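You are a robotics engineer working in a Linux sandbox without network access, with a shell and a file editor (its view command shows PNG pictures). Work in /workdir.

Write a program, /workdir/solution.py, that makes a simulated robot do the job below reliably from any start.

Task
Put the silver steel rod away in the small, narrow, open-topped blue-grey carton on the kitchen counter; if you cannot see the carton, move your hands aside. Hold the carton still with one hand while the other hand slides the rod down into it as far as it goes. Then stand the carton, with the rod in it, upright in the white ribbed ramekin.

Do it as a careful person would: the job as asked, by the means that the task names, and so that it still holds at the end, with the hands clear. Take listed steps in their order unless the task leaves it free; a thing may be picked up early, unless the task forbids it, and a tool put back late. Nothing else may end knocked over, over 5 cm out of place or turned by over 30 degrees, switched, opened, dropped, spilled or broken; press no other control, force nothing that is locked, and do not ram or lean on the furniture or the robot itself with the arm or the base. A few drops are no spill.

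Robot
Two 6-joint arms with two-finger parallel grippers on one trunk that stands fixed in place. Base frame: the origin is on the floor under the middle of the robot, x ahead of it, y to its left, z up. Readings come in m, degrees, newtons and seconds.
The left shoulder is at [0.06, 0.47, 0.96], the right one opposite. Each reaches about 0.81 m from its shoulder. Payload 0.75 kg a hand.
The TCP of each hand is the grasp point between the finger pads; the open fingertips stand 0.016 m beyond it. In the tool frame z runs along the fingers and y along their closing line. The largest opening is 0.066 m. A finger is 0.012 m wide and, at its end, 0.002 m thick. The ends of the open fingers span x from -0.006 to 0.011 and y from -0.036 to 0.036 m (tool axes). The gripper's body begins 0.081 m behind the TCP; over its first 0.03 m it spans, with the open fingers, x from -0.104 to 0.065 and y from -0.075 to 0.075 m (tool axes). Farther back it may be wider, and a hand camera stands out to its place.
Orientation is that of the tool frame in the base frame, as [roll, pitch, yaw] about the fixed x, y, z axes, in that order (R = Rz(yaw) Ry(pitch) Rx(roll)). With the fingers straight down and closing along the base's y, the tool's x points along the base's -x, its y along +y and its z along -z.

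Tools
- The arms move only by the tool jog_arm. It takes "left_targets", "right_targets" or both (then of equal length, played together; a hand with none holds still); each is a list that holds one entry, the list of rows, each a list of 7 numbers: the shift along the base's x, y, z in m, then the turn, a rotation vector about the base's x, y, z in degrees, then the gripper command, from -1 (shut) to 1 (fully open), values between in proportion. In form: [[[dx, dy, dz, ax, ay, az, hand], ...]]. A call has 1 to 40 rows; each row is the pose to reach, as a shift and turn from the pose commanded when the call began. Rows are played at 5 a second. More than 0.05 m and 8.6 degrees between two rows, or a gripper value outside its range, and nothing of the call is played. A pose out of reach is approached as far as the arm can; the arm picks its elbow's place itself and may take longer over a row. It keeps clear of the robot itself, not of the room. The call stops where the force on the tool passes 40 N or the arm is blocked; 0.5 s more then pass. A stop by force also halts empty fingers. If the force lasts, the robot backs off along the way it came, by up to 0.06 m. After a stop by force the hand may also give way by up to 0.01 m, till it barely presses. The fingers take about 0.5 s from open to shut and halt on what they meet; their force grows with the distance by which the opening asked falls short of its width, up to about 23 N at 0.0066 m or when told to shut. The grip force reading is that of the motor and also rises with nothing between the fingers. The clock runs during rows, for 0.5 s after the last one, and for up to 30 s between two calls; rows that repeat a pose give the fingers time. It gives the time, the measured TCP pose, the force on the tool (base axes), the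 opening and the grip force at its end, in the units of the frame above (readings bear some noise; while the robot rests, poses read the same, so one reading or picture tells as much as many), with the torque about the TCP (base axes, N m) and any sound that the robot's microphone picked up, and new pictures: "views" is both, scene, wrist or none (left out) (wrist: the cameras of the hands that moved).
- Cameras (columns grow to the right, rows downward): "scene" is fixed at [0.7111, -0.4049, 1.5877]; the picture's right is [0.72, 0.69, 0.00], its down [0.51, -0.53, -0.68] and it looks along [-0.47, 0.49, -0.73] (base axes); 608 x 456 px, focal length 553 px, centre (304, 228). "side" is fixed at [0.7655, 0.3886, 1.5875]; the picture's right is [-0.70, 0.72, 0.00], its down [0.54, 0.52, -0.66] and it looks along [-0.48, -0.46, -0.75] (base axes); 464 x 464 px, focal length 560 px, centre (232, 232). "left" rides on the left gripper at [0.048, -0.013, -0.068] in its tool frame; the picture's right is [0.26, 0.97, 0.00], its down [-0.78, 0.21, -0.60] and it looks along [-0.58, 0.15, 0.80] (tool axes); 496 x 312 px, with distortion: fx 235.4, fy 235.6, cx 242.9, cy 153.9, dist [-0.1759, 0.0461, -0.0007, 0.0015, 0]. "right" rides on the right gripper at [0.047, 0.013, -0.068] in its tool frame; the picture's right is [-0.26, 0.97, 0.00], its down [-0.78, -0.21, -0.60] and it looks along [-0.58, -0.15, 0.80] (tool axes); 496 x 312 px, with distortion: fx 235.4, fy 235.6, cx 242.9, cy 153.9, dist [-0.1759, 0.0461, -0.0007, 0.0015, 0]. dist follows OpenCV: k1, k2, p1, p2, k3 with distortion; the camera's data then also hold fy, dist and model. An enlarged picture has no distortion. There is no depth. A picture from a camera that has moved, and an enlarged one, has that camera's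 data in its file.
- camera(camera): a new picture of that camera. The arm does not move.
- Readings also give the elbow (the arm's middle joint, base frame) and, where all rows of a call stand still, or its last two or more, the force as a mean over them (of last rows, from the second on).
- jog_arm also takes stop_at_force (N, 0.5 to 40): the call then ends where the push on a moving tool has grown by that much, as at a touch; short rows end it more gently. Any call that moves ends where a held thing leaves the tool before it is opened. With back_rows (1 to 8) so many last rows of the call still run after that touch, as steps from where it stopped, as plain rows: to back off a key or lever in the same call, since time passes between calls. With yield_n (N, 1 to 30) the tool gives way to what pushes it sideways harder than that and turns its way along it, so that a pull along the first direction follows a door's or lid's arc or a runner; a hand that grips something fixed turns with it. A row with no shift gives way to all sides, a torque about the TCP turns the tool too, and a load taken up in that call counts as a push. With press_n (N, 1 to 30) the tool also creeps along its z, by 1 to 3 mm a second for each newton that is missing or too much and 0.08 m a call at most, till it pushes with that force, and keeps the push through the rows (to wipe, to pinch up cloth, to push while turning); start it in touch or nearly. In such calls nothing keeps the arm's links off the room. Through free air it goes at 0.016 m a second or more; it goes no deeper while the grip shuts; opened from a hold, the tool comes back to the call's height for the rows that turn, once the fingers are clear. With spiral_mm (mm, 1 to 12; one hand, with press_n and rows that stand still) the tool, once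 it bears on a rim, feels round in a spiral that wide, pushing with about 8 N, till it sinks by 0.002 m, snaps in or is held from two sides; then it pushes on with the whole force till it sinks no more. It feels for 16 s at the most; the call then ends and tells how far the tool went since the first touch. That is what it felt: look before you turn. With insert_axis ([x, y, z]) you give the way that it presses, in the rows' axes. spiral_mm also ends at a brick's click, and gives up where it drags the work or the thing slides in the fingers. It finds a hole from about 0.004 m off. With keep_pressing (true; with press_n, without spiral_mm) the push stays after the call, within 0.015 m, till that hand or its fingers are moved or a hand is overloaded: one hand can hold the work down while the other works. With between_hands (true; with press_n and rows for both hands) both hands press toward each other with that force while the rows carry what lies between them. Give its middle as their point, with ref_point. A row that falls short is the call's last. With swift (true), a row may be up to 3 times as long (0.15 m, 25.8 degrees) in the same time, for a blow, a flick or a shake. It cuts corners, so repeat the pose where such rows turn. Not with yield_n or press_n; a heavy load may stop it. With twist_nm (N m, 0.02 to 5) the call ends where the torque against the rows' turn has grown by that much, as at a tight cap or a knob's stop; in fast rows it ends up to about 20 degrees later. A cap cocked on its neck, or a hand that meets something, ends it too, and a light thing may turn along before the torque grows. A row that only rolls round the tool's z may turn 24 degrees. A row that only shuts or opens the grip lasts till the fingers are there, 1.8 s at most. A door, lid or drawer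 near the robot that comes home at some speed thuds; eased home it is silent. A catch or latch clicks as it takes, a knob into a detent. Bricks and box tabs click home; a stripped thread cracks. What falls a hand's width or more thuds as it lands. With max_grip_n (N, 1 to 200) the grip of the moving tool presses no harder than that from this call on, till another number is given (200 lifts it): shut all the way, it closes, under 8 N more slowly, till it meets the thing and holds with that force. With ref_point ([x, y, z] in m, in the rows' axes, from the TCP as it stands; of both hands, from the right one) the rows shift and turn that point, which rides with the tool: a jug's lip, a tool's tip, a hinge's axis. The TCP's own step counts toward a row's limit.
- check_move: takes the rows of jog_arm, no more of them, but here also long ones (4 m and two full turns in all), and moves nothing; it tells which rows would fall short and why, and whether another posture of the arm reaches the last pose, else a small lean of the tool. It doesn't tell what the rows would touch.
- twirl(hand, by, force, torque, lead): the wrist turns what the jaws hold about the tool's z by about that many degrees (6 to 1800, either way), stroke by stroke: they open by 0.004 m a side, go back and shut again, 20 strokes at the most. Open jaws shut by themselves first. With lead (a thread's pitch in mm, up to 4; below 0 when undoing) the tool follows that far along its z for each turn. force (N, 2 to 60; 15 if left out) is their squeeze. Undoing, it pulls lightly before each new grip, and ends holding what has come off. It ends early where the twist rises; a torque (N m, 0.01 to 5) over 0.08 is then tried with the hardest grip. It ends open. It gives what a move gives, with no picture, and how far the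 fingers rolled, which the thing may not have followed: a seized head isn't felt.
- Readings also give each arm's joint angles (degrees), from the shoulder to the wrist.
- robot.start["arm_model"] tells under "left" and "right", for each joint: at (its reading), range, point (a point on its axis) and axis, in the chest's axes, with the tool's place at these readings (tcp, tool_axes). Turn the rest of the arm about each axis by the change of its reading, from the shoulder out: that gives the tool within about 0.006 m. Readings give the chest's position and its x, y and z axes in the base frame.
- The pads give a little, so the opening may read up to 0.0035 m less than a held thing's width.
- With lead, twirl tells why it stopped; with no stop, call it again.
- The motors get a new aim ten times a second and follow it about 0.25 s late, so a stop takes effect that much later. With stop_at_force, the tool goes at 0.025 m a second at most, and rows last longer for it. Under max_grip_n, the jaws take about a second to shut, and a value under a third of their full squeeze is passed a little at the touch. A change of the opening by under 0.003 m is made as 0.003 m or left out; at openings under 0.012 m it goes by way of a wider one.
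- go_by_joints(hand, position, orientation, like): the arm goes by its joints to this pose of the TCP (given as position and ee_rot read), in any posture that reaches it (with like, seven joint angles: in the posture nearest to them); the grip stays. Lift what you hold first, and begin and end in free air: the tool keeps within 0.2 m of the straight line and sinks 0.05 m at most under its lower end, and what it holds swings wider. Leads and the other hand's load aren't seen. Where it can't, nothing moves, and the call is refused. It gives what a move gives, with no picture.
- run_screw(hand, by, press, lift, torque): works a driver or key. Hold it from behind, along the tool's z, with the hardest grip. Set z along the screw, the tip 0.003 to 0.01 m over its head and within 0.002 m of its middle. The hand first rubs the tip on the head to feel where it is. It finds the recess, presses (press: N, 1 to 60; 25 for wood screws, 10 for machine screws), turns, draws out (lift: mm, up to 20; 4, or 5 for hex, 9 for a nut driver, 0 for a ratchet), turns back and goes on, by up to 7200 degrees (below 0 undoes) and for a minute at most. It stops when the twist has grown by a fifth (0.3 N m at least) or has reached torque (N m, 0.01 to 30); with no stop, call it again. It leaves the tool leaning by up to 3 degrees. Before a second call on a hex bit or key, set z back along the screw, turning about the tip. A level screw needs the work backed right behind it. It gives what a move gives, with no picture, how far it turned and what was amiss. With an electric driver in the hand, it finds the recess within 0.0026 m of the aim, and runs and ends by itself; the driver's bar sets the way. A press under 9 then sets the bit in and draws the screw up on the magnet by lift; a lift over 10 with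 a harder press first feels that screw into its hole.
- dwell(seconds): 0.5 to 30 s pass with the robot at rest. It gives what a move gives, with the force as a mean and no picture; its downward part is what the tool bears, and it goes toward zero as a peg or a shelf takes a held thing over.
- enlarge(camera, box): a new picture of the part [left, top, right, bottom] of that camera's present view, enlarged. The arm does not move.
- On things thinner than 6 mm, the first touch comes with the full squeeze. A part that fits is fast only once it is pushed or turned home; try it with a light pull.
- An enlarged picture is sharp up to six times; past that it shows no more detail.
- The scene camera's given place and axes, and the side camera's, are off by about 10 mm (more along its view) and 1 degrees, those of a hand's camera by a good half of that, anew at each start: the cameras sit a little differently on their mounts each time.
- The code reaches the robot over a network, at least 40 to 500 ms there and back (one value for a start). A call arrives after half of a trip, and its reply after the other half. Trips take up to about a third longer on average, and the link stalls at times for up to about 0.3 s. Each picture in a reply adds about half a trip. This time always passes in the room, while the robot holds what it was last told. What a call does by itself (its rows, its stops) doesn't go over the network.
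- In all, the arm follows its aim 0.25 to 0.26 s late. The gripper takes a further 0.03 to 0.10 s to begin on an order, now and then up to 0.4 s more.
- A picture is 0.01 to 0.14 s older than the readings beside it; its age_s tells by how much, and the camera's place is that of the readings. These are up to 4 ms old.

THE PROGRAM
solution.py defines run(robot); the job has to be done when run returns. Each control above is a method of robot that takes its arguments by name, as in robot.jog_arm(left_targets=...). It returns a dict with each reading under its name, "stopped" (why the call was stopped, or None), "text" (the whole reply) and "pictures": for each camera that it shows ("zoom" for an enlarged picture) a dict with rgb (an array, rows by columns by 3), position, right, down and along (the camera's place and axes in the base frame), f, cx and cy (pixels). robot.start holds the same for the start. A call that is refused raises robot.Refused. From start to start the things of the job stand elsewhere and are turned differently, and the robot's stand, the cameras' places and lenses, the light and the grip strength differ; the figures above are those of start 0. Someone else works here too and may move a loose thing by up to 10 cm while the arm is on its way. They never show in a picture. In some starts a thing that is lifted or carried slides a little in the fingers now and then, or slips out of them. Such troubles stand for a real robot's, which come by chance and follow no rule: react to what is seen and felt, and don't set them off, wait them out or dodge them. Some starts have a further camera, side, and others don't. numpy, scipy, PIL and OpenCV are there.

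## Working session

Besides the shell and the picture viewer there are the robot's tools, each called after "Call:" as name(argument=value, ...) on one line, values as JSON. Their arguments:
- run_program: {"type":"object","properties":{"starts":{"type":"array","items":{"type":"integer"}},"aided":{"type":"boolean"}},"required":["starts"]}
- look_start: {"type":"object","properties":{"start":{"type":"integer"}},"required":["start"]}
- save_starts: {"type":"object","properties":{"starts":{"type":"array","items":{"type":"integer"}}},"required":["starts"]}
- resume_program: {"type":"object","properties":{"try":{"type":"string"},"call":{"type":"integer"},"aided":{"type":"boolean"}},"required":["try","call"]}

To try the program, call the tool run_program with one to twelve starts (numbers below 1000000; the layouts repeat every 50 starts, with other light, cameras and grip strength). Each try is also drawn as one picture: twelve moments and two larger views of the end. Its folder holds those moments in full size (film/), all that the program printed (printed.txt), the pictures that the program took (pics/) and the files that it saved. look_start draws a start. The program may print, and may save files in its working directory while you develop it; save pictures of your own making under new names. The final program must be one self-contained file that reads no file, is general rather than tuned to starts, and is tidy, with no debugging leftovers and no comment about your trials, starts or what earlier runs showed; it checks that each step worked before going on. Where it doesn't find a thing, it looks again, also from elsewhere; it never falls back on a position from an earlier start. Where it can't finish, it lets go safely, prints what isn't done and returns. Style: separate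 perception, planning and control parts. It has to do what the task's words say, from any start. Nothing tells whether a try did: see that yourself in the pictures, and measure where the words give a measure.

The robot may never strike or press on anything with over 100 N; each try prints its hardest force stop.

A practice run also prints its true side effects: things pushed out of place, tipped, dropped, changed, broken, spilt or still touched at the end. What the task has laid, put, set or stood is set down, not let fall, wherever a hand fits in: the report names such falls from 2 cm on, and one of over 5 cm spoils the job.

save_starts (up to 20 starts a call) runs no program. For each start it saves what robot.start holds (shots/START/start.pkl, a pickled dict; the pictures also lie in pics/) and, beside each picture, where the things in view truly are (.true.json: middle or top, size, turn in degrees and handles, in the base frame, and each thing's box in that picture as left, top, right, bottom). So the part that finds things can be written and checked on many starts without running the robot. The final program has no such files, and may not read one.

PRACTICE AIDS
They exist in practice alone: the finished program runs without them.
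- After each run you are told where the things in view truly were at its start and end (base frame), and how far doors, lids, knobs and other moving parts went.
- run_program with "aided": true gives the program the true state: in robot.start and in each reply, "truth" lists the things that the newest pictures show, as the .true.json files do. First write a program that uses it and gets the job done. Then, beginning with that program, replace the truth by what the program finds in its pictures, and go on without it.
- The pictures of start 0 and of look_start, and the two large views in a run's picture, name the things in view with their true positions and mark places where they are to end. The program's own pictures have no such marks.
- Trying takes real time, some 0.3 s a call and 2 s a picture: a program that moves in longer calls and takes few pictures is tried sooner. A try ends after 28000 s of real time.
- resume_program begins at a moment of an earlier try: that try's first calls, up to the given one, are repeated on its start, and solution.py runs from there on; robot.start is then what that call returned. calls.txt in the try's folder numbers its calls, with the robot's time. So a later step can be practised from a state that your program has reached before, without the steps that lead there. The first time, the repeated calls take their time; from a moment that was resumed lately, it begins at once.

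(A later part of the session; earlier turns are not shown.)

```bash
cd /workdir && cat src/p1_geometry.py src/p2b_things.py
```

```text
"""Put the steel rod into its carton and stand the carton in the ramekin.

The arms' readings are off by some degrees, so the robot first calibrates itself: it matches
the counter's grain between the scene camera and the hand cameras. Things are then located by
fitting their shapes to the pictures. The right hand holds the carton, the left slides the rod
in, and the right carries both to the ramekin. After any mishap it looks again and replans.

Poses are 4 x 4 matrices in the base frame; lengths are in metres.
"""
from contextlib import suppress
from copy import copy
from dataclasses import dataclass, field, replace
from functools import cached_property
from itertools import accumulate, islice, product

import cv2
import numpy as np
from scipy.optimize import least_squares
from scipy.spatial.distance import cdist
from scipy.spatial.transform import Rotation

# ======================================================================================
# Geometry and kinematics
# ======================================================================================

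COUNTER_Z = 0.89
# Carton frame: origin in the middle of its base, x along its wide side, z toward its mouth.
CARTON_SIZE = np.array([0.032, 0.022, 0.070])
CARTON_LIP, CARTON_FLOOR, CARTON_STRIPE = 0.0017, 0.004, (0.0450, 0.0474)
CARTON_DEPTH = CARTON_SIZE[2] - CARTON_FLOOR
# Rod frame: origin at its blunt head, z toward its tapered tip.
ROD_LENGTH, ROD_RADIUS = 0.120, 0.0055
ROD_PROFILE = ([0, 0.062, 0.066, 0.108, 0.120], [0.0055, 0.0055, 0.0042, 0.0042, 0.0026])  # radius along it
RAMEKIN_RADIUS, RAMEKIN_MOUTH, RAMEKIN_FOOT = 0.0445, 0.040, 0.042
RAMEKIN_HEIGHT, RAMEKIN_FLOOR = 0.046, 0.008

HANDS = ("left", "right")
SHOULDER = {"left": np.array([0.06, 0.47, 0.96]), "right": np.array([0.06, -0.47, 0.96])}
UPPER_ARM, FOREARM, WRIST_TO_TCP = 0.3059, 0.3, 0.2
FINGERTIP, MAX_OPENING = 0.016, 0.066
PAD = np.array([0.004, 0, 0.009])  # where the fingers pinch, in the tool frame
WRIST_TO_TOOL = np.array([[0.0, 0, 1], [0, 1, 0], [-1, 0, 0]])
X, Y, UP = np.eye(3)


def unit(v):
    return v / np.linalg.norm(v, axis=-1, keepdims=True)


def turn(axis, angle):
    """Rotation matrix about the x, y or z axis (0, 1 or 2), by an angle in radians."""
    i, j = (axis + 1) % 3, (axis + 2) % 3
    matrix = np.eye(3)
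    matrix[i, i] = matrix[j, j] = np.cos(angle)
    matrix[j, i], matrix[i, j] = np.sin(angle), -np.sin(angle)
    return matrix


def frame(position=(0, 0, 0), axes=np.eye(3)):
    pose = np.eye(4)
    pose[:3, :3], pose[:3, 3] = axes, position
    return pose


def twist(steps):
    """Poses from steps of six numbers: a shift and a rotation vector."""
    steps = np.asarray(steps, float)
    poses = np.broadcast_to(np.eye(4), steps.shape[:-1] + (4, 4)).copy()
    poses[..., :3, :3] = Rotation.from_rotvec(steps[..., 3:]).as_matrix()
    poses[..., :3, 3] = steps[..., :3]
    return poses


def difference(start, end):
    """Shift and rotation vector, in base axes, that lead from one pose to another."""
    return end[:3, 3] - start[:3, 3], Rotation.from_matrix(end[:3, :3] @ start[:3, :3].T).as_rotvec()


def blend(start, end, share):
    shift, rotation = difference(start, end)
    axes = Rotation.from_rotvec(share * rotation).as_matrix() @ start[:3, :3]
    return frame(start[:3, 3] + share * shift, axes)


def shifted(pose, shift):
    return frame(pose[:3, 3] + shift, pose[:3, :3])


def place(pose, points):
    """Points given in the frame of a pose, in base coordinates."""
    return np.asarray(points) @ pose[:3, :3].T + pose[:3, 3]


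def heading_of(direction):
    return np.degrees(np.arctan2(direction[1], direction[0]))


def tilt_of(pose):
    return np.degrees(np.arccos(np.clip(pose[2, 2], -1, 1)))


def standing(position, yaw):
    return frame(position, turn(2, np.radians(yaw)))


def tool_pose(position, heading, pitch):
    """Fingers that point toward `heading`, `pitch` degrees below level, and close level."""
    return frame(position, turn(2, np.radians(heading)) @ turn(1, np.radians(pitch)) @ WRIST_TO_TOOL)


def forward(hand, joints):
    """Tool pose for the joints: base, shoulder, elbow, forearm roll, wrist pitch, wrist roll."""
    upper = turn(2, joints[0]) @ turn(1, joints[1])
    fore = upper @ turn(1, joints[2])
    wrist = fore @ turn(0, joints[3]) @ turn(1, joints[4]) @ turn(0, joints[5])
    position = SHOULDER[hand] + UPPER_ARM * upper[:, 0] + FOREARM * fore[:, 0] + WRIST_TO_TCP * wrist[:, 0]
    return frame(position, wrist @ WRIST_TO_TOOL)


def inverse(hand, pose):
    """Joints for a tool pose, with the elbow up. Out of reach, the elbow comes out straight."""
    reach = pose[:3, 3] - WRIST_TO_TCP * pose[:3, 2] - SHOULDER[hand]
    span = np.linalg.norm(reach)
    base = np.arctan2(reach[1], reach[0])
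    rise = np.arccos(np.clip((span ** 2 + UPPER_ARM ** 2 - FOREARM ** 2) / (2 * span * UPPER_ARM), -1, 1))
    shoulder = -np.arcsin(reach[2] / span) - rise
    elbow = np.arccos(np.clip((span ** 2 - UPPER_ARM ** 2 - FOREARM ** 2) / (2 * UPPER_ARM * FOREARM), -1, 1))
    m = (turn(2, base) @ turn(1, shoulder + elbow)).T @ pose[:3, :3] @ WRIST_TO_TOOL.T
    return np.array([base, shoulder, elbow, np.arctan2(m[1, 0], -m[2, 0]),
                     np.arccos(np.clip(m[0, 0], -1, 1)), np.arctan2(m[0, 1], m[0, 2])])


def read_pose(reply, hand):
    axes = Rotation.from_euler("xyz", reply[f"{hand}_ee_rot"], degrees=True).as_matrix()
    return frame(reply[f"{hand}_position"], axes)


# Bodies are rows of (x, y, z, radius): balls that together cover a thing.

def balls(start, end, count):
    return np.linspace(start, end, count)


def placed(pose, body):
    return np.column_stack([place(pose, body[:, :3]), body[:, 3]])


def joined(*bodies):
    return np.vstack([np.zeros((0, 4))] + [body for body in bodies if body is not None])


CARTON_BODY = joined(*(balls([x, 0, 0.012, 0.012], [x, 0, 0.060, 0.012], 5) for x in (-0.006, 0.006)))
ROD_BODY = balls([0, 0, ROD_RADIUS, ROD_RADIUS], [0, 0, ROD_LENGTH - ROD_RADIUS, ROD_RADIUS], 12)
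RAMEKIN_BODY = np.array([[0.040 * np.cos(a), 0.040 * np.sin(a), z, 0.006]
                         for a in np.radians(np.arange(0, 360, 15)) for z in (0.008, 0.019, 0.030, 0.040)])
FINGER_BODY = np.vstack([np.stack([balls([0.002, 0.003, 0.011, 0.004], [-0.015, 0.017, -0.054, 0.012], 7),
                                   balls([0.006, 0.003, 0.011, 0.004], [0.017, 0.017, -0.054, 0.012], 7)],
                                  1).reshape(-1, 4), [0, 0.017, -0.068, 0.018]])
PALM_BODY = joined(balls([0, -0.057, -0.088, 0.023], [0, 0.057, -0.088, 0.023], 6),
                   balls([-0.045, 0, -0.112, 0.020], [-0.087, 0, -0.113, 0.030], 2),
                   balls([0.030, 0, -0.086, 0.016], [0.048, 0, -0.080, 0.021], 2),
                   balls([-0.008, 0, -0.125, 0.033], [0, 0, -0.200, 0.038], 3))
FINGER_BALLS, FINGERTIP_BALLS = 2 * len(FINGER_BODY), 12


def arm_body(hand, joints, opening):
    """Fingers, palm and forearm in base coordinates, in order from the fingertips back."""
    tool = forward(hand, joints)
    finger = FINGER_BODY + [0, opening / 2, 0, 0]
    fingers = np.stack([finger, finger * [1, -1, 1, 1]], 1).reshape(-1, 4)
    elbow = SHOULDER[hand] + UPPER_ARM * (turn(2, joints[0]) @ turn(1, joints[1]))[:, 0]
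    wrist = place(tool, -WRIST_TO_TCP * UP)
    return joined(placed(tool, joined(fingers, PALM_BODY)), balls([*wrist, 0.04], [*elbow, 0.04], 7)[1:])


def height_of(body):
    """How far a body's lowest point is above the counter."""
    return (body[:, 2] - body[:, 3]).min(initial=np.inf) - COUNTER_Z


def gap(body, others):
    """Least distance between the surfaces of two bodies."""
    if not len(others):
        return np.inf
    return (cdist(body[:, :3], others[:, :3]) - body[:, 3:] - others[:, 3]).min()


# ======================================================================================
# Perception: the three things
# ======================================================================================

# An outline tells what a thing should look like from an eye point, in the thing's own frame.
# Each row is a point, a direction and three weights: for a line in that direction, for blueness,
# and for a picture that does not change along that direction.

def marks(points, direction, line=0.0, blue=0.0, even=0.0):
    points = np.reshape(points, (-1, 3))
    return np.column_stack([points, np.broadcast_to(direction, points.shape),
                            np.broadcast_to([line, blue, even], (len(points), 3))])


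def spaced(start, end, spacing=0.005):
    count = max(2, round(np.linalg.norm(end - start) / spacing))
    return start + np.outer((np.arange(count) + 0.5) / count, end - start)


def carton_outline(eye, _):
    half, middle = CARTON_SIZE / 2, CARTON_SIZE[2] / 2 * UP
    faces = {(axis, sign): sign * (eye - middle)[axis] > half[axis] for axis in range(3) for sign in (-1, 1)}
    rows = []
    for axis, first, second in product(range(3), (-1, 1), (-1, 1)):
        a, b = (axis + 1) % 3, (axis + 2) % 3
        along, out = np.eye(3)[axis], first * np.eye(3)[a] + second * np.eye(3)[b]
        edge = spaced(middle + (out - along) * half, middle + (out + along) * half)
        shown = int(faces[a, first]) + int(faces[b, second])
        if shown == 1:
            aside = unit(np.cross(along, eye - edge[0]))
            aside *= 0.0012 * np.sign(aside @ out)
            rows += [marks(edge, along, line=1), marks(edge - aside, along, blue=1), marks(edge + aside, along, blue=-1)]
        elif shown == 2:
            rows.append(marks(edge, along, line=0.4))
    for axis, sign in product(range(2), (-1, 1)):
        along, out = np.eye(3)[1 - axis], sign * np.eye(3)[axis]
        if faces[axis, sign]:
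            foot = spaced((out - 0.9 * along) * half, (out + 0.9 * along) * half)
            rows += [marks(foot + height * UP, along, line=1) for height in CARTON_STRIPE]
        if faces[2, 1]:
            lip = spaced((out - along) * (half - CARTON_LIP), (out + along) * (half - CARTON_LIP))
            rows.append(marks(lip + 2 * middle, along, line=0.6))
    return np.vstack(rows)


def rod_outline(eye, up):
    aside = unit(np.cross(UP, eye))

    def around(*degrees):
        return np.outer(np.sin(np.radians(degrees)), aside) + np.outer(np.cos(np.radians(degrees)), np.cross(aside, UP))

    def sky(normal):
        """Steel looks bluish where it mirrors the ceiling, and not where it mirrors the counter."""
        toward = unit(eye - ROD_LENGTH / 2 * UP)
        return np.clip(3 * (2 * (toward @ normal) * normal - toward) @ up, -1, 1)

    heights = spaced(0 * UP, ROD_LENGTH * UP, 0.003)
    radii = np.interp(heights[:, 2], *ROD_PROFILE)[:, None]
    blue = np.mean([sky(out) for out in around(-20, 0, 20)])
    rows = [marks(heights + radii * out, UP, line=0.5, blue=0.35 * blue, even=1) for out in around(-30, 30)]
    for side in (-aside, aside):
        rows += [marks(heights + 0.95 * radii * side, UP, line=1, blue=0.15 * max(blue, 0)),
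                 marks(heights + (radii + 0.0015) * side, UP, line=-0.6, blue=-0.5 * max(blue, 0), even=-1)]
    for end, out, radius in ((0, -1, ROD_PROFILE[1][0]), (ROD_LENGTH, 1, ROD_PROFILE[1][-1])):
        front = radius * around(-50, -23, 0, 23, 50) + end * UP
        for step in (0.002, 0.005, 0.008):
            rows += [marks(front + out * step * UP, UP, line=-0.7, blue=-0.3 * max(blue, 0)),
                     marks(front - out * step * UP, UP, line=0.7, blue=0.3 * max(blue, 0))]
        facing = out * unit(eye - end * UP)[2]
        rim = around(*range(-60, 300 if facing > 0 else 61, 20))
        weight = radius / ROD_RADIUS * (1 + 2 * max(facing, 0))
        rows.append(marks(radius * rim + end * UP, np.cross(UP, rim), line=weight))
        if facing > 0.4:
            rows += [marks(0.55 * radius * rim + end * UP, np.cross(UP, rim), line=-0.5 * weight, even=0.5 * weight),
                     marks((radius + 0.002) * rim + end * UP, np.cross(UP, rim), even=-0.5 * weight)]
    return np.vstack(rows)


def rod_head_outline(eye, up):
    """The part of the rod that sticks out of the carton."""
    outline = rod_outline(eye, up)
    return outline[outline[:, 2] < ROD_LENGTH - CARTON_DEPTH - 0.003]


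def ramekin_outline(eye, _):
    angles = np.radians(np.arange(0, 360, 6))
    out = np.column_stack([np.cos(angles), np.sin(angles), 0 * angles])
    along = np.cross(UP, out)
    near = out @ eye > RAMEKIN_RADIUS
    rim = (RAMEKIN_HEIGHT - 0.001) * UP
    rows = [marks((RAMEKIN_RADIUS * out + rim)[~near], along[~near], line=1),
            marks(RAMEKIN_MOUTH * out + rim, along, line=1),
            marks((RAMEKIN_FOOT * out + 0.002 * UP)[near], along[near], line=1),
            marks((RAMEKIN_RADIUS - 0.002) * out[~near] + rim, UP, blue=1),
            marks((RAMEKIN_RADIUS + 0.003) * out[~near] + rim, UP, blue=-1)]
    return np.vstack(rows)


def evidence(view, outline, poses, softness):
    """How well each pose of an outline fits a view; `softness` is a blur in metres."""
    points = np.einsum("pij,nj->pni", poses[:, :3, :3], outline[:, :3]) + poses[:, None, :3, 3]
    pixels = view.project(points)
    ahead = view.project(points[0] + 1e-3 * outline[:, 3:6] @ poses[0, :3, :3].T) - pixels[0]
    angles = 2 * np.arctan2(ahead[:, 1], ahead[:, 0])
    line, blue, even = outline[:, 6:].T
    weights = np.column_stack([(line + even) * np.cos(angles), (line + even) * np.sin(angles), blue, -even])
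    features = view.features(softness * view.scale(points[0].mean(0)))
    return np.einsum("pnc,nc->p", sample(features, pixels), weights)


@dataclass
class Fit:
    pose: np.ndarray
    quality: float  # share of the visible outline that the pictures confirm
    seen: float  # how many whole outlines the views show together

    @property
    def merit(self):
        return self.quality * self.seen / (self.seen + 0.3)


def fit(thing, views, guess, spread, axes=np.eye(3), reluctance=0.0, finest=0.0004):
    """The best pose near a guess.

    `spread` is the guess's doubt, as shifts and turns along the axes. With `reluctance`, each such
    doubt of change has to be earned by so much more evidence.
    """
    random, spread = np.random.default_rng(0), np.array(spread, float)
    reach = np.array([1, 1, 1, *[thing.middle[2]] * 3])
    softness = max((spread * reach).max(), 2 * finest)
    pivot, change = frame(place(guess, thing.middle), axes), np.zeros(6)
    local = np.linalg.solve(pivot, guess)
    while True:
        changes = change + random.normal(size=(150, 6)) * np.minimum(spread, softness / reach)
        changes[0] = change
        poses = pivot @ twist(changes) @ local
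        scores, seen, weight = 0, 0, 0
        for view in views:
            whole = thing.outline(np.linalg.solve(poses[0], view.pose)[:3, 3], poses[0, 2, :3])
            shown = whole[view.sees(place(poses[0], whole[:, :3]))]
            if len(shown) > len(whole) / 10:
                scores = scores + evidence(view, shown, poses, max(softness / 2, finest))
                seen += len(shown) / len(whole)
                weight += shown[:, 6:8].clip(0).sum()
        if not seen:
            return Fit(guess, 0.0, 0.0)
        ranks = np.argsort(scores / weight * seen - reluctance * np.abs(changes / (spread + 1e-9)).sum(1))
        if softness < finest:
            return Fit(poses[ranks[-1]], scores[ranks[-1]] / weight, seen)
        change, softness = changes[ranks[-5:]].mean(0), 0.72 * softness


SEARCH_STEP = 2 * MAP_STEP
SEARCH_POINTS = MAP_POINTS[20:640:2, 180:1160:2]
KERNEL_Y, KERNEL_X = np.meshgrid(*[SEARCH_STEP * np.arange(-45, 46)] * 2)
KERNEL_RADIUS = np.hypot(KERNEL_X, KERNEL_Y)


def top_view(views, front, height):
    """The features on a level plane above the counter, averaged over the views that show it."""
    points = SEARCH_POINTS + np.float32(height * UP)
    total, count = 0, 0.5
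    for view in views:
        seen = (view.sees(points) & (points[..., 0] > front + 0.012))[..., None]
        total = total + seen * features_of(sample(view.rgb, view.project(points)), view.tint)
        count = count + seen
    return np.float32(total / count)


def mean_over(image, region):
    return cv2.filter2D(image, -1, np.float32(region / region.sum()))


def peaks(response, count):
    highest = cv2.dilate(response, np.ones((21, 21), np.uint8))
    cells = np.argwhere((response == highest) & (response > 0.01))
    return [tuple(cell) for cell in cells[np.argsort(-response[tuple(cells.T)])[:count]]]


def carton_sightings(views, front):
    blue = top_view(views, front, 0.02)[..., 2].clip(0)
    around = mean_over(blue, (KERNEL_RADIUS > 0.04) & (KERNEL_RADIUS < 0.07))
    response = mean_over(blue, KERNEL_RADIUS < 0.012) - 2 * around
    return [resting_cartons(SEARCH_POINTS[cell]) for cell in peaks(response, 3)]


def resting_cartons(point):
    """Poses of the carton at a point of the counter: upright, and lying on either side."""
    poses = [standing(point, yaw) for yaw in range(0, 180, 45)]
    for side, yaw in product((0, 1), range(0, 360, 45)):
        lying = frame(axes=turn(1, np.pi / 2) @ turn(2, side * np.pi / 2)) @ frame(-CARTON.middle)
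        poses.append(standing(point + CARTON_SIZE[side] / 2 * UP, yaw) @ lying)
    return poses


def rod_sightings(views, front):
    top = top_view(views, front, ROD_RADIUS)
    headings, responses = np.radians(np.arange(0, 180, 5)), []
    for heading in headings:
        along = np.abs(KERNEL_X * np.cos(heading) + KERNEL_Y * np.sin(heading))
        aside = np.abs(KERNEL_Y * np.cos(heading) - KERNEL_X * np.sin(heading))
        lines = top @ np.float32([-np.cos(2 * heading), np.sin(2 * heading), 0, 0])
        lines = lines + top[..., 2].clip(0, 0.3)
        body = mean_over(lines, (along < ROD_LENGTH / 2) & (aside < ROD_RADIUS))
        beyond = mean_over(lines, (along > 0.065) & (along < 0.09) & (aside < ROD_RADIUS))
        beside = mean_over(lines, (along < ROD_LENGTH / 2) & (aside > 0.009) & (aside < 0.02))
        responses.append(body - beyond.clip(0) - beside.clip(0))
    best = headings[np.argmax(responses, 0)]
    return [[lying_rod(SEARCH_POINTS[cell], best[cell] + flip) for flip in (0, np.pi)]
            for cell in peaks(np.max(responses, 0), 4)]


def lying_rod(middle, heading):
    axes = turn(2, heading) @ turn(1, np.pi / 2)
    return frame([*middle[:2], COUNTER_Z + ROD_RADIUS] - ROD_LENGTH / 2 * axes[:, 2], axes)


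def ramekin_sightings(views, front):
    top = top_view(views, front, RAMEKIN_HEIGHT)
    ring = np.abs(KERNEL_RADIUS - (RAMEKIN_RADIUS + RAMEKIN_MOUTH) / 2) < 0.004
    angle = 2 * np.arctan2(KERNEL_Y, KERNEL_X)
    response = sum(cv2.filter2D(top[..., k], -1, np.float32(ring * wave / ring.sum()))
                   for k, wave in enumerate((np.cos(angle), -np.sin(angle))))
    return [[standing(SEARCH_POINTS[cell], 0)] for cell in peaks(response, 3)]


@dataclass(frozen=True, eq=False)
class Thing:
    name: str
    outline: callable
    sightings: callable  # for each place where it may be, some poses to try
    body: np.ndarray
    middle: np.ndarray
    least_merit: float  # of a fit that counts as the thing


CARTON = Thing("carton", carton_outline, carton_sightings, CARTON_BODY, CARTON_SIZE[2] / 2 * UP, 0.25)
ROD = Thing("rod", rod_outline, rod_sightings, ROD_BODY, ROD_LENGTH / 2 * UP, 0.29)
ROD_HEAD = replace(ROD, outline=rod_head_outline, least_merit=0.21)
RAMEKIN = Thing("ramekin", ramekin_outline, ramekin_sightings, RAMEKIN_BODY, RAMEKIN_HEIGHT / 2 * UP, 0.2)


def sharpest(views, point, count=4):
    """The views that show a point best."""
    shown = [view for view in views if view.sees(point + 0.015 * UP)]
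    return sorted(shown, key=lambda view: -view.scale(point))[:count]


def on_counter(thing, shift, turning=0.15):
    """The doubt in the pose of a thing that rests on the counter."""
    return [shift, shift, 0, 0, 0, 0 if thing is RAMEKIN else turning]


IN_FINGERS = np.array([0.006, 0.0015, 0.004, 0.015, 0.07, 0.015])  # along the tool's axes: a thing slides and swings
IN_CARTON = [0.0015, 0.0015, 0.001, 0.025, 0.025, 0]  # along the carton's axes


def pinched(tool, pose):
    """Where a thing ends up once the fingers have centred and squared it."""
    local = np.linalg.solve(tool, pose)
    across = max(local[:3, 0], local[:3, 1], key=lambda axis: abs(axis[1]))
    square = Rotation.from_rotvec(np.cross(across * np.sign(across[1]), Y)).as_matrix()
    local = frame(PAD, square) @ frame(-PAD) @ local
    local[1, 3] = 0
    return tool @ local


def swung(tool, pose):
    """Poses of a held thing after it has swung about the pads."""
    pads = tool @ frame(PAD)
    return [pads @ frame(axes=turn(1, angle)) @ np.linalg.solve(pads, pose) for angle in np.arange(-5, 6) * 0.15]


def leaning_rods(carton):
    """The ways in which the rod may rest in the carton. It may have slid out a way if that has fallen."""
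    poses, slides = [], [0] if tilt_of(carton) < 60 else [0, 0.013, 0.026, 0.039]
    for slid, foot, mouth, side in product(slides, (0, -0.008, 0.008), (0, -0.007, 0.007), (-0.002, 0.002)):
        tip = np.array([foot, -side, CARTON_FLOOR + slid])
        down = unit(tip - [mouth, side, CARTON_SIZE[2]])
        across = unit(np.cross(Y, down))
        poses.append(carton @ frame(tip - ROD_LENGTH * down, np.column_stack([across, np.cross(down, across), down])))
    return poses


def reversed_rod(pose):
    return pose @ frame(ROD_LENGTH * UP, turn(0, np.pi))


def best_fit(thing, views, guesses, *doubt):
    return max((fit(thing, views, guess, *doubt) for guess in guesses), key=lambda found: found.merit)


def fit_in_fingers(thing, views, tool, pose):
    """A held thing near its known pose or, if that is not convincing, after a larger slide or swing."""
    near = fit(thing, views, pose, IN_FINGERS, tool[:3, :3], 0.015)
    if near.merit > 1.4 * thing.least_merit:
        return near
    far = best_fit(thing, views, swung(tool, pose), 2 * IN_FINGERS, tool[:3, :3], 0.015)
    return far if far.merit > 1.25 * near.merit else near


# ======================================================================================
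# Perception: the rest of the counter
# ======================================================================================

def sort_pixels(view):
    """The pixels that show the counter's speckled stone, and those that show something dark or blue."""
    grey = blur(brightness(view.rgb), 0.8)
    speckle = np.abs(grey - blur(grey, 1.6))
    busy = cv2.medianBlur(np.uint8(np.minimum(4000 * speckle, 255)), 7) > 32
    grey, blue = blur(grey, 1.5), blur(blueness(view.rgb), 1.5) - view.tint
    stone = cv2.morphologyEx(np.uint8(busy & (blue < 0.08) & (grey > np.log(45))), cv2.MORPH_OPEN, np.ones((9, 9)))
    usual = np.median(grey[stone > 0]) if stone.any() else 0
    return np.dstack([stone, (grey < usual - 0.7) | ((blue > 0.25) & (grey < usual))])


def map_counter(views):
    """The x of the counter's front edge, and the feet of whatever stands tall on the counter."""
    grid = MAP_POINTS[:620:10, 150:1150:10]
    points = grid[:, :, None] + np.outer([0, 0.05, 0.06, 0.07, 0.08, 0.09], UP)
    votes, count = 0, 0
    for view in views:
        seen = view.sees(points)[..., None]
        votes = votes + seen * sample(sort_pixels(view), view.project(points)).astype(int)
        count = count + seen
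    bare = votes[:, :, 0, 0] >= 0.5 * count[:, :, 0, 0]
    foreign = (votes[:, :, 1:, 1] > np.maximum(1, 0.6 * count[:, :, 1:, 0])).any(2)
    front = grid[np.argmax(bare[:, 40:80].mean(1) > 0.6), 0, 0]
    return front, grid[foreign & ~bare & (grid[..., 0] > front + 0.03)]
```

```bash
cd /workdir && cat src/p3_planning.py
```

```text
# ======================================================================================
# Planning
# ======================================================================================

MIRROR = {"right": np.ones(6), "left": np.array([-1, 1, 1, -1, 1, -1])}
PARKED = {"left": np.radians([-5, -104, 88, 0, 106, 0]), "right": np.radians([-35, -104, 88, 0, 106, 0])}
# Right-arm postures that look down on the work area and between them turn every joint.
SURVEY = np.radians([[42, -76, 72, 0, 94, 42], [29, -51, 50, 52, 68, 130], [36, -66, 75, 58, 58, 35],
                     [61, -66, 60, -30, 96, -2], [62, -50, 48, -48, 76, -125], [27, -52, 42, 27, 84, -150]])
# Joint limits, which also keep the elbow and the wrist from getting straight.
LOWEST, HIGHEST = np.radians([[-150, -130, 14, -160, 13, -172], [150, 30, 150, 160, 119, 172]])
COMFORT = np.radians([20, 20, 30, 30, 22, 25])
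BENT_ELBOW = np.radians(37)  # with a straighter elbow, the joints' friction reads as a force that stops the arm
HOLD_HEIGHT, ROD_GRIP = 0.048, 0.032  # where the pads go: above the carton's base, below the rod's head
HOVER = 0.012  # of the rod's tip over the carton's mouth
PLAY, TIGHT_PLAY = 0.028, 0.012  # by how much the fingers open wider than a thing
EASY = 3.0  # a plan that costs less is taken as it is
REGRASP = 4.0  # the cost of letting go of the carton and taking it anew


@dataclass
class World:
    """What the robot believes about the counter."""

    front: float = 0.0  # x of its front edge
    clutter: np.ndarray = field(default_factory=joined)
    poses: dict = field(default_factory=dict)

    def with_pose(self, thing, pose):
        """The world after a thing, with what is in it, has moved."""
        move = pose @ np.linalg.inv(self.poses[thing])
        return replace(self, poses=self.poses | {part: move @ self.poses[part] for part in self.group(thing)})

    def body(self, *things):
        return joined(*(placed(self.poses[thing], thing.body) for thing in things if thing in self.poses))

    def body_without(self, *things):
        return self.body(*(thing for thing in self.poses if thing not in things))

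    def group(self, thing):
        return (CARTON, ROD) if thing is CARTON and self.packed else (thing,)

    @property
    def rod_depth(self):
        """How far the rod reaches into the carton."""
        if CARTON not in self.poses or ROD not in self.poses:
            return 0
        ends = place(np.linalg.solve(self.poses[CARTON], self.poses[ROD]), [0 * UP, ROD_LENGTH * UP])
        end = ends[ends[:, 2].argmin()]
        within = (np.abs(end[:2]) < CARTON_SIZE[:2] / 2 + 0.002).all() and end[2] > -0.01
        return max(CARTON_SIZE[2] - end[2], 0) if within else 0

    @property
    def packed(self):
        return self.rod_depth > 0.02

    @property
    def carton_stands(self):
        return CARTON in self.poses and tilt_of(self.poses[CARTON]) < 8

    @property
    def carton_in_ramekin(self):
        return (CARTON in self.poses and RAMEKIN in self.poses
                and np.linalg.norm((self.poses[CARTON] - self.poses[RAMEKIN])[:2, 3]) < RAMEKIN_MOUTH - 0.01)

    def undone(self):
        """The parts of the job that are still to do."""
        parts = {"the rod is not in the carton": self.packed,
                 "the carton does not stand upright in the ramekin": self.carton_stands and self.carton_in_ramekin}
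        return [text for text, done in parts.items() if not done]


def displacement(thing, before, after):
    """How far a thing has moved, at the point where that is most."""
    points = thing.body[:, :3]
    return np.linalg.norm(place(after, points) - place(before, points), axis=1).max()


def clutter_at(feet, world):
    """A body for the tall things with these feet, without those that belong to the job."""
    known = world.body_without()
    feet = feet[cdist(feet[:, :2], known[:, :2]).min(1) > 0.05]
    feet = np.unique(np.round(feet / 0.03), axis=0) * 0.03
    return joined(*(balls([x, y, COUNTER_Z + 0.03, 0.03], [x, y, COUNTER_Z + 0.16, 0.03], 4) for x, y, _ in feet))


def at_rest(world, thing):
    """The pose that a thing takes when it is left where it was last known to be."""
    pose = world.poses[thing]
    if thing is ROD:
        return lying_rod(place(pose, ROD.middle), np.radians(heading_of(pose[:3, 2])))
    if thing is CARTON and tilt_of(pose) < 30:
        return standing([*pose[:2, 3], COUNTER_Z + RAMEKIN_FLOOR * world.carton_in_ramekin], heading_of(pose[:3, 0]))
    return pose


@dataclass
class Grasp:
    hand: str
    thing: Thing
    offset: np.ndarray  # the tool's pose in the frame of the thing
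    width: float
    opening: float  # of the fingers on their way in
    cost: float
    origin: np.ndarray = None  # where the thing was taken from


def straight(hand, poses):
    """Joint positions along straight moves of the tool from each pose to the next."""
    yield inverse(hand, poses[0])
    for start, end in zip(poses, poses[1:]):
        shift, rotation = difference(start, end)
        count = int(max(np.linalg.norm(shift) / 0.02, np.linalg.norm(rotation) / 0.15)) + 1
        for step in range(count):
            yield inverse(hand, blend(start, end, (step + 1) / count))


def strain(joints):
    """0 for an easy posture, more near the limits and infinite beyond them."""
    room = np.minimum(joints - LOWEST, HIGHEST - joints)
    if room.min() < 0:
        return np.inf
    return np.sum(np.maximum(0, 1 - room / COMFORT) ** 2) + 40 * max(0, BENT_ELBOW - joints[2])


def path_cost(world, hand, path, opening, obstacles, between=joined(), load=joined(), margin=0.004):
    """The worst strain and tightness on a path. `between` may be between the fingers, `load` rides in them."""
    postures, worst = [], 0
    for joints in path:
        worst = max(worst, strain(joints))
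        if worst == np.inf or (postures and np.abs(joints - postures[-1]).max() > 0.5):
            return np.inf
        postures.append(joints)
    least, near_clutter = np.inf, False
    for joints in postures[::-1]:
        body, held = arm_body(hand, joints, opening), placed(forward(hand, joints), load)
        least = min(least, height_of(body[FINGERTIP_BALLS:]), gap(joined(body, held), obstacles),
                    gap(body[FINGER_BALLS:], between))
        if least < margin or height_of(body) < -0.001 or height_of(held) < -0.003:
            return np.inf
        near_clutter = near_clutter or gap(body, world.clutter) < 0
    return worst + max(0, 1 - (least - margin) / 0.012) ** 2 + 2 * near_clutter


def cheapest(options, limit=None):
    """Of pairs of a cost and a choice, the cheapest one, looking at `limit` possible ones at most."""
    possible = islice((option for option in options if option[0] < np.inf), limit)
    return min(possible, key=lambda option: option[0], default=(np.inf, None))


def way_in(hand, pose):
    """Tool poses that lead to a grasp: high above it, close before it, and there."""
    near = shifted(pose, -0.045 * pose[:3, 2])
    inward = unit((SHOULDER[hand] - near[:3, 3]) * [1, 1, 0])
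    return [shifted(near, 0.05 * UP + 0.012 * inward), near, pose]


def route(world, hand, start, end, opening, obstacles, load=joined()):
    """Joint positions that lead through free air from one posture to another, or None. A load stays over the counter."""
    def moved(joints, shift):
        return inverse(hand, shifted(forward(hand, joints), shift))

    def raised(joints, height):
        return moved(joints, height * (UP + 0.5 * unit(SHOULDER[hand] - forward(hand, joints)[:3, 3])))

    def cost(corners):
        path = np.vstack([np.linspace(a, b, int(np.abs(a - b).max() / 0.08) + 2)
                          for a, b in zip([start, *corners], corners)])
        away = np.minimum(np.abs(path - start).max(1), np.abs(path - end).max(1)) > 0.12
        least, inmost = 1.0, np.inf
        for joints in path[away]:
            held = placed(forward(hand, joints), load)
            body = joined(arm_body(hand, joints, opening), held)
            least = min(least, gap(body, obstacles), height_of(body), max(gap(body, world.clutter), 0.01))
            inmost = min(inmost, held[:, 0].mean() if len(held) else np.inf)
            if least < 0.008:
                return np.inf
        return len(corners) + 200 * max(0, 0.03 - least) + 40 * max(0, world.front + 0.07 - inmost)

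    home, halfway = SURVEY[0] * MIRROR[hand], (start + end) / 2
    detours = [[], [home], [raised(home, 0.06)]]
    for height in (0.04, 0.08):
        leave, arrive = raised(start, height), raised(end, height)
        detours += [[moved(halfway, height * way)] for way in (UP, X, Y, -Y, UP + X, UP + Y, UP - Y)]
        detours += [[leave], [arrive], [leave, arrive], [leave, home, arrive]]
    return cheapest((cost([*detour, end]), [*detour, end]) for detour in detours
                    if all(strain(joints) < np.inf for joints in detour))[1]


def plan_glance(world, hand, point):
    """A posture from which a hand's camera sees a point from close by, or None."""
    def option(aside, pitch, distance):
        pose = tool_pose(point, heading_of(point - SHOULDER[hand]) + aside, pitch) @ frame(-distance * UP)
        joints = inverse(hand, pose)
        cost = path_cost(world, hand, [joints], MAX_OPENING, world.body_without(), margin=0.03)
        return cost + abs(aside) / 100 + abs(pitch - 45) / 50 + 10 * distance, joints

    return cheapest(option(*way) for way in product((0, -30, 30), (30, 45, 60, 75), (0.12, 0.18, 0.26)))[1]


def shapes_of_grasp(thing):
    """Ways to pinch a thing: the tool's pose in its frame, the width, and how little it is liked.

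    In a skew grasp the fingers square the thing as they close.
    """
    if thing is CARTON:
        pitches = (-45, -25, 0, 20, 25, 35, 45, 60, 75, 90, 105, 120, 135, 160, 180)
        for face, pitch, skew in product(range(0, 360, 90), pitches, (0, -18, 18)):
            offset = tool_pose(HOLD_HEIGHT * UP, face + skew, pitch) @ frame(-PAD)
            wide = face % 180 > 0
            yield offset, CARTON_SIZE[1 - wide], 0.2 * wide + 0.3 * (not 20 < pitch <= 90) + abs(skew) / 8
    else:
        for lean, flip, skew in product((0, -15, 15, -30, 30, -45, 45), (np.pi, 0), (0, -30, 30)):
            reach = FINGERTIP - ROD_RADIUS + 0.001 + abs(lean) * 0.00005
            offset = frame(ROD_GRIP * UP, turn(0, np.radians(skew))) @ tool_pose((0, 0, 0), 0, lean)
            offset = offset @ frame(axes=turn(2, flip)) @ frame([-PAD[0], 0, -reach])
            yield offset, 2 * ROD_RADIUS, abs(lean) / 30 + abs(skew) / 8


SHAPES_OF_GRASP = {thing: list(shapes_of_grasp(thing)) for thing in (CARTON, ROD)}


def grasps(world, thing, hands=HANDS, suits=lambda offset: True, beside=joined()):
    """The possible grasps of a thing where it is, the best first."""
    found, obstacles = [], joined(world.body_without(thing), beside)
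    for hand, (offset, width, dislike) in product(hands, SHAPES_OF_GRASP[thing]):
        pose = world.poses[thing] @ offset
        if suits(offset) and abs(pose[2, 1]) < 0.7 and pose[2, 2] < -0.2 and strain(inverse(hand, pose)) < np.inf:
            path = list(straight(hand, way_in(hand, pose)))
            for play, extra in ((PLAY, 0), (TIGHT_PLAY, 2)):
                cost = path_cost(world, hand, path, width + play, obstacles, between=world.body(thing), margin=0.003)
                if cost < np.inf:
                    found.append(Grasp(hand, thing, offset, width, width + play, dislike + extra + cost))
                    break
    return sorted(found, key=lambda grasp: grasp.cost)


def way_across(world, grasp, goal):
    """The cost and the tool poses of the lowest way to lift a grasped thing, bring it over a goal and leave it there."""
    hand, group = grasp.hand, world.group(grasp.thing)
    start, end = world.poses[grasp.thing] @ grasp.offset, goal @ grasp.offset
    after = world.with_pose(grasp.thing, goal)
    leaving = path_cost(world, hand, straight(hand, way_in(hand, end)), grasp.width + PLAY,
                        after.body_without(*group), between=after.body(*group), margin=0.002)
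    load, obstacles = placed(np.linalg.inv(start), world.body(*group)), world.body_without(*group)
    floors = [height_of(world.body(*group)), height_of(after.body(*group))]
    for height in (0.016, 0.036, RAMEKIN_HEIGHT + 0.013, 0.08) if leaving < np.inf else ():
        poses = [shifted(pose, max(height - floor, 0) * UP) for pose, floor in zip((start, end), floors)]
        across = path_cost(world, hand, straight(hand, poses), grasp.width, obstacles, load=load, margin=0.008)
        if across < np.inf:
            down = path_cost(world, hand, straight(hand, [poses[1], end]), grasp.width, obstacles, load=load,
                             margin=0.002)
            return max(leaving, across, down) + 5 * height, poses
    return np.inf, None


@dataclass
class Carry:
    grasp: Grasp
    goal: np.ndarray
    stages: list  # tool poses: lifted, and over the goal


def plan_carry(world, ways, goals):
    """The cost and the best carry by any of the grasps to any of the goals, which come with a cost of their own."""
    options = []
    for grasp, (extra, goal) in product(ways, goals):
        end = goal @ grasp.offset
        if end[2, 2] < -0.1 and (final := strain(inverse(grasp.hand, end))) < np.inf:
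            shift, rotation = difference(world.poses[grasp.thing] @ grasp.offset, end)
            effort = grasp.cost + extra + np.linalg.norm(shift) + 0.2 * np.linalg.norm(rotation)
            options.append((effort + final, effort, grasp, goal))
    best = np.inf, None
    for least, effort, grasp, goal in sorted(options, key=lambda option: option[0])[:120]:
        if least + 0.4 > best[0]:
            break
        cost, stages = way_across(world, grasp, goal)
        best = cheapest([best, (effort + cost, Carry(grasp, goal, stages))])
    return best


def ramekin_goals(world):
    """Poses of the carton standing in the ramekin: in its middle, or a little nearer to the arm."""
    middle = world.poses[RAMEKIN][:3, 3] + RAMEKIN_FLOOR * UP
    nearer = 0.012 * unit((SHOULDER["right"] - middle) * [1, 1, 0])
    return [(cost, standing(middle + shift, yaw))
            for cost, shift in ((0, 0), (1.5, nearer)) for yaw in range(0, 360, 12)]


def rod_in_carton(carton, heading, raised=0.0):
    """The rod's pose when it stands on its tip on the carton's floor, or so much higher."""
    floor = place(carton, CARTON_FLOOR * UP)
    axes = turn(2, np.radians(heading)) @ turn(0, np.pi)
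    return frame(floor + (ROD_LENGTH + raised) * UP, axes)


def way_down(carton, heading, offset):
    """Tool poses for the rod: off to the side, over the carton's mouth, and all the way down."""
    over = rod_in_carton(carton, heading, CARTON_DEPTH + HOVER) @ offset
    return [shifted(over, 0.015 * UP - 0.04 * over[:3, 2]), over, rod_in_carton(carton, heading) @ offset]


def plan_insertion(world, holder, offset, joints=None):
    """The cost and the heading of the left hand's best way down past the holding arm, near `joints` if given."""
    carton, obstacles = world.poses[CARTON], joined(world.body(RAMEKIN), holder)

    def cost(heading):
        poses = way_down(carton, heading, offset)
        if strain(inverse("left", poses[-1])) == np.inf:
            return np.inf
        there = path_cost(world, "left", straight("left", poses), 2 * ROD_RADIUS, obstacles, between=world.body(CARTON))
        if there == np.inf:
            return np.inf
        back = straight("left", way_in("left", poses[-1]))
        swing = 0 if joints is None else 0.3 * np.abs(inverse("left", poses[1]) - joints).max()
        return swing + max(there, path_cost(world, "left", back, 2 * ROD_RADIUS + PLAY, obstacles))

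    return cheapest((cost(heading), heading) for heading in range(-165, 60, 15))


def hold_suits(offset):
    """A hold has to come from the side, to leave the carton's mouth free."""
    return offset[2, 2] > -0.45


def raising_suits(offset):
    """To stand the carton up, the hand has to come from the side of its mouth."""
    return offset[2, 2] < -0.5


def rod_grasp_suits(offset):
    """With the rod upright, the hand has to point level or a little down, with its camera below."""
    return offset[2, 0] > 0.8 and offset[2, 2] > -0.3 and abs(offset[2, 1]) < 0.1


def plan_packing(world):
    """The cost and the best pair of grasps to hold the carton where it stands and put the rod in."""
    def options():
        for hold in grasps(world, CARTON, ["right"], hold_suits)[:3]:
            holder = arm_body("right", inverse("right", world.poses[CARTON] @ hold.offset), hold.width)
            for pick in grasps(world, ROD, ["left"], rod_grasp_suits, holder)[:1]:
                cost, heading = plan_insertion(world, holder, pick.offset)
                if cost < np.inf:
                    packed = replace(world, poses=world.poses | {ROD: rod_in_carton(world.poses[CARTON], heading)})
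                    holding = plan_carry(packed, [hold], ramekin_goals(world))[0]
                    yield pick.cost + cost + min(holding, hold.cost + REGRASP), (hold, pick)

    if not world.carton_stands or world.carton_in_ramekin:
        return np.inf, None
    return cheapest(options())


def free_spots(world, thing, lying=False):
    """Clear places on the counter for a thing, first those where the arms work with most ease."""
    obstacles, spots = joined(world.body_without(*world.group(thing)), world.clutter), []
    pose = world.poses[thing]
    for x, y in product(world.front + np.arange(0.09, 0.28, 0.03), np.arange(-0.11, 0.3, 0.03)):
        if thing is ROD:
            spots += [(np.hypot(x - 0.44, y - 0.20) + abs(turned) / 500, lying_rod([x, y], np.radians(180 + turned)))
                      for turned in range(-135, 181, 45)]
        elif lying:
            spots += [(np.hypot(x - pose[0, 3], y - pose[1, 3]),
                       frame([x, y, pose[2, 3]], turn(2, np.radians(turned)) @ pose[:3, :3]))
                      for turned in range(0, 360, 45)]
        else:
            spots += [(np.hypot(x - 0.47, y - 0.04) + abs(yaw - 80) / 600, standing([x, y, COUNTER_Z], yaw))
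                      for yaw in (30, 55, 80, 105)]
    spots.sort(key=lambda spot: spot[0])
    return [pose for _, pose in spots if gap(world.with_pose(thing, pose).body(*world.group(thing)), obstacles) > 0.04]


def plan_move(world, thing, outlook, lying=False):
    """The cost, the grasp and the goals of the best move to a spot whose outlook is a low cost."""
    def options():
        for spot in free_spots(world, thing, lying):
            goals = [(0, spot), (0, spot @ frame(axes=turn(2, np.pi)))]
            cost, carry = plan_carry(world, ways, goals)
            if carry:
                yield cost + outlook(world.with_pose(thing, spot)), (carry.grasp, goals)

    ways = grasps(world, thing)
    return cheapest(islice(options(), 40), limit=4)


def plan_next(world):
    """The name of the skill to use next and its arguments, or None."""
    def delivery(after):
        return plan_carry(after, grasps(after, CARTON), ramekin_goals(after))

    def packing(after):
        return plan_packing(after)[0]

    def taking(thing, *conditions):
        return lambda after: min((grasp.cost for grasp in grasps(after, thing, *conditions)), default=np.inf)

    # Moves that make the next step easy, and moves that only help when nothing else can be done.
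    turning = [] if world.carton_stands else [(CARTON, taking(CARTON, HANDS, raising_suits), True)]
    if world.packed:
        cost, carry = delivery(world)
        direct, easing, freeing = ("deliver", [carry]), [(CARTON, lambda after: delivery(after)[0])], turning
    else:
        cost, pair = plan_packing(world)
        direct, easing = ("pack", pair), [(CARTON, packing), (ROD, packing)]
        freeing = [(ROD, taking(ROD, ["left"], rod_grasp_suits)), *turning, (CARTON, taking(ROD))]
    for move in easing if cost > EASY else []:
        total, plan = plan_move(world, *move)
        if total < cost:
            return "move", plan
    if cost < np.inf:
        return direct
    for thing, outlook, *lying in freeing:
        total, plan = plan_move(world, thing, outlook, *lying)
        if total < outlook(world):
            return "move", plan
    return None
```

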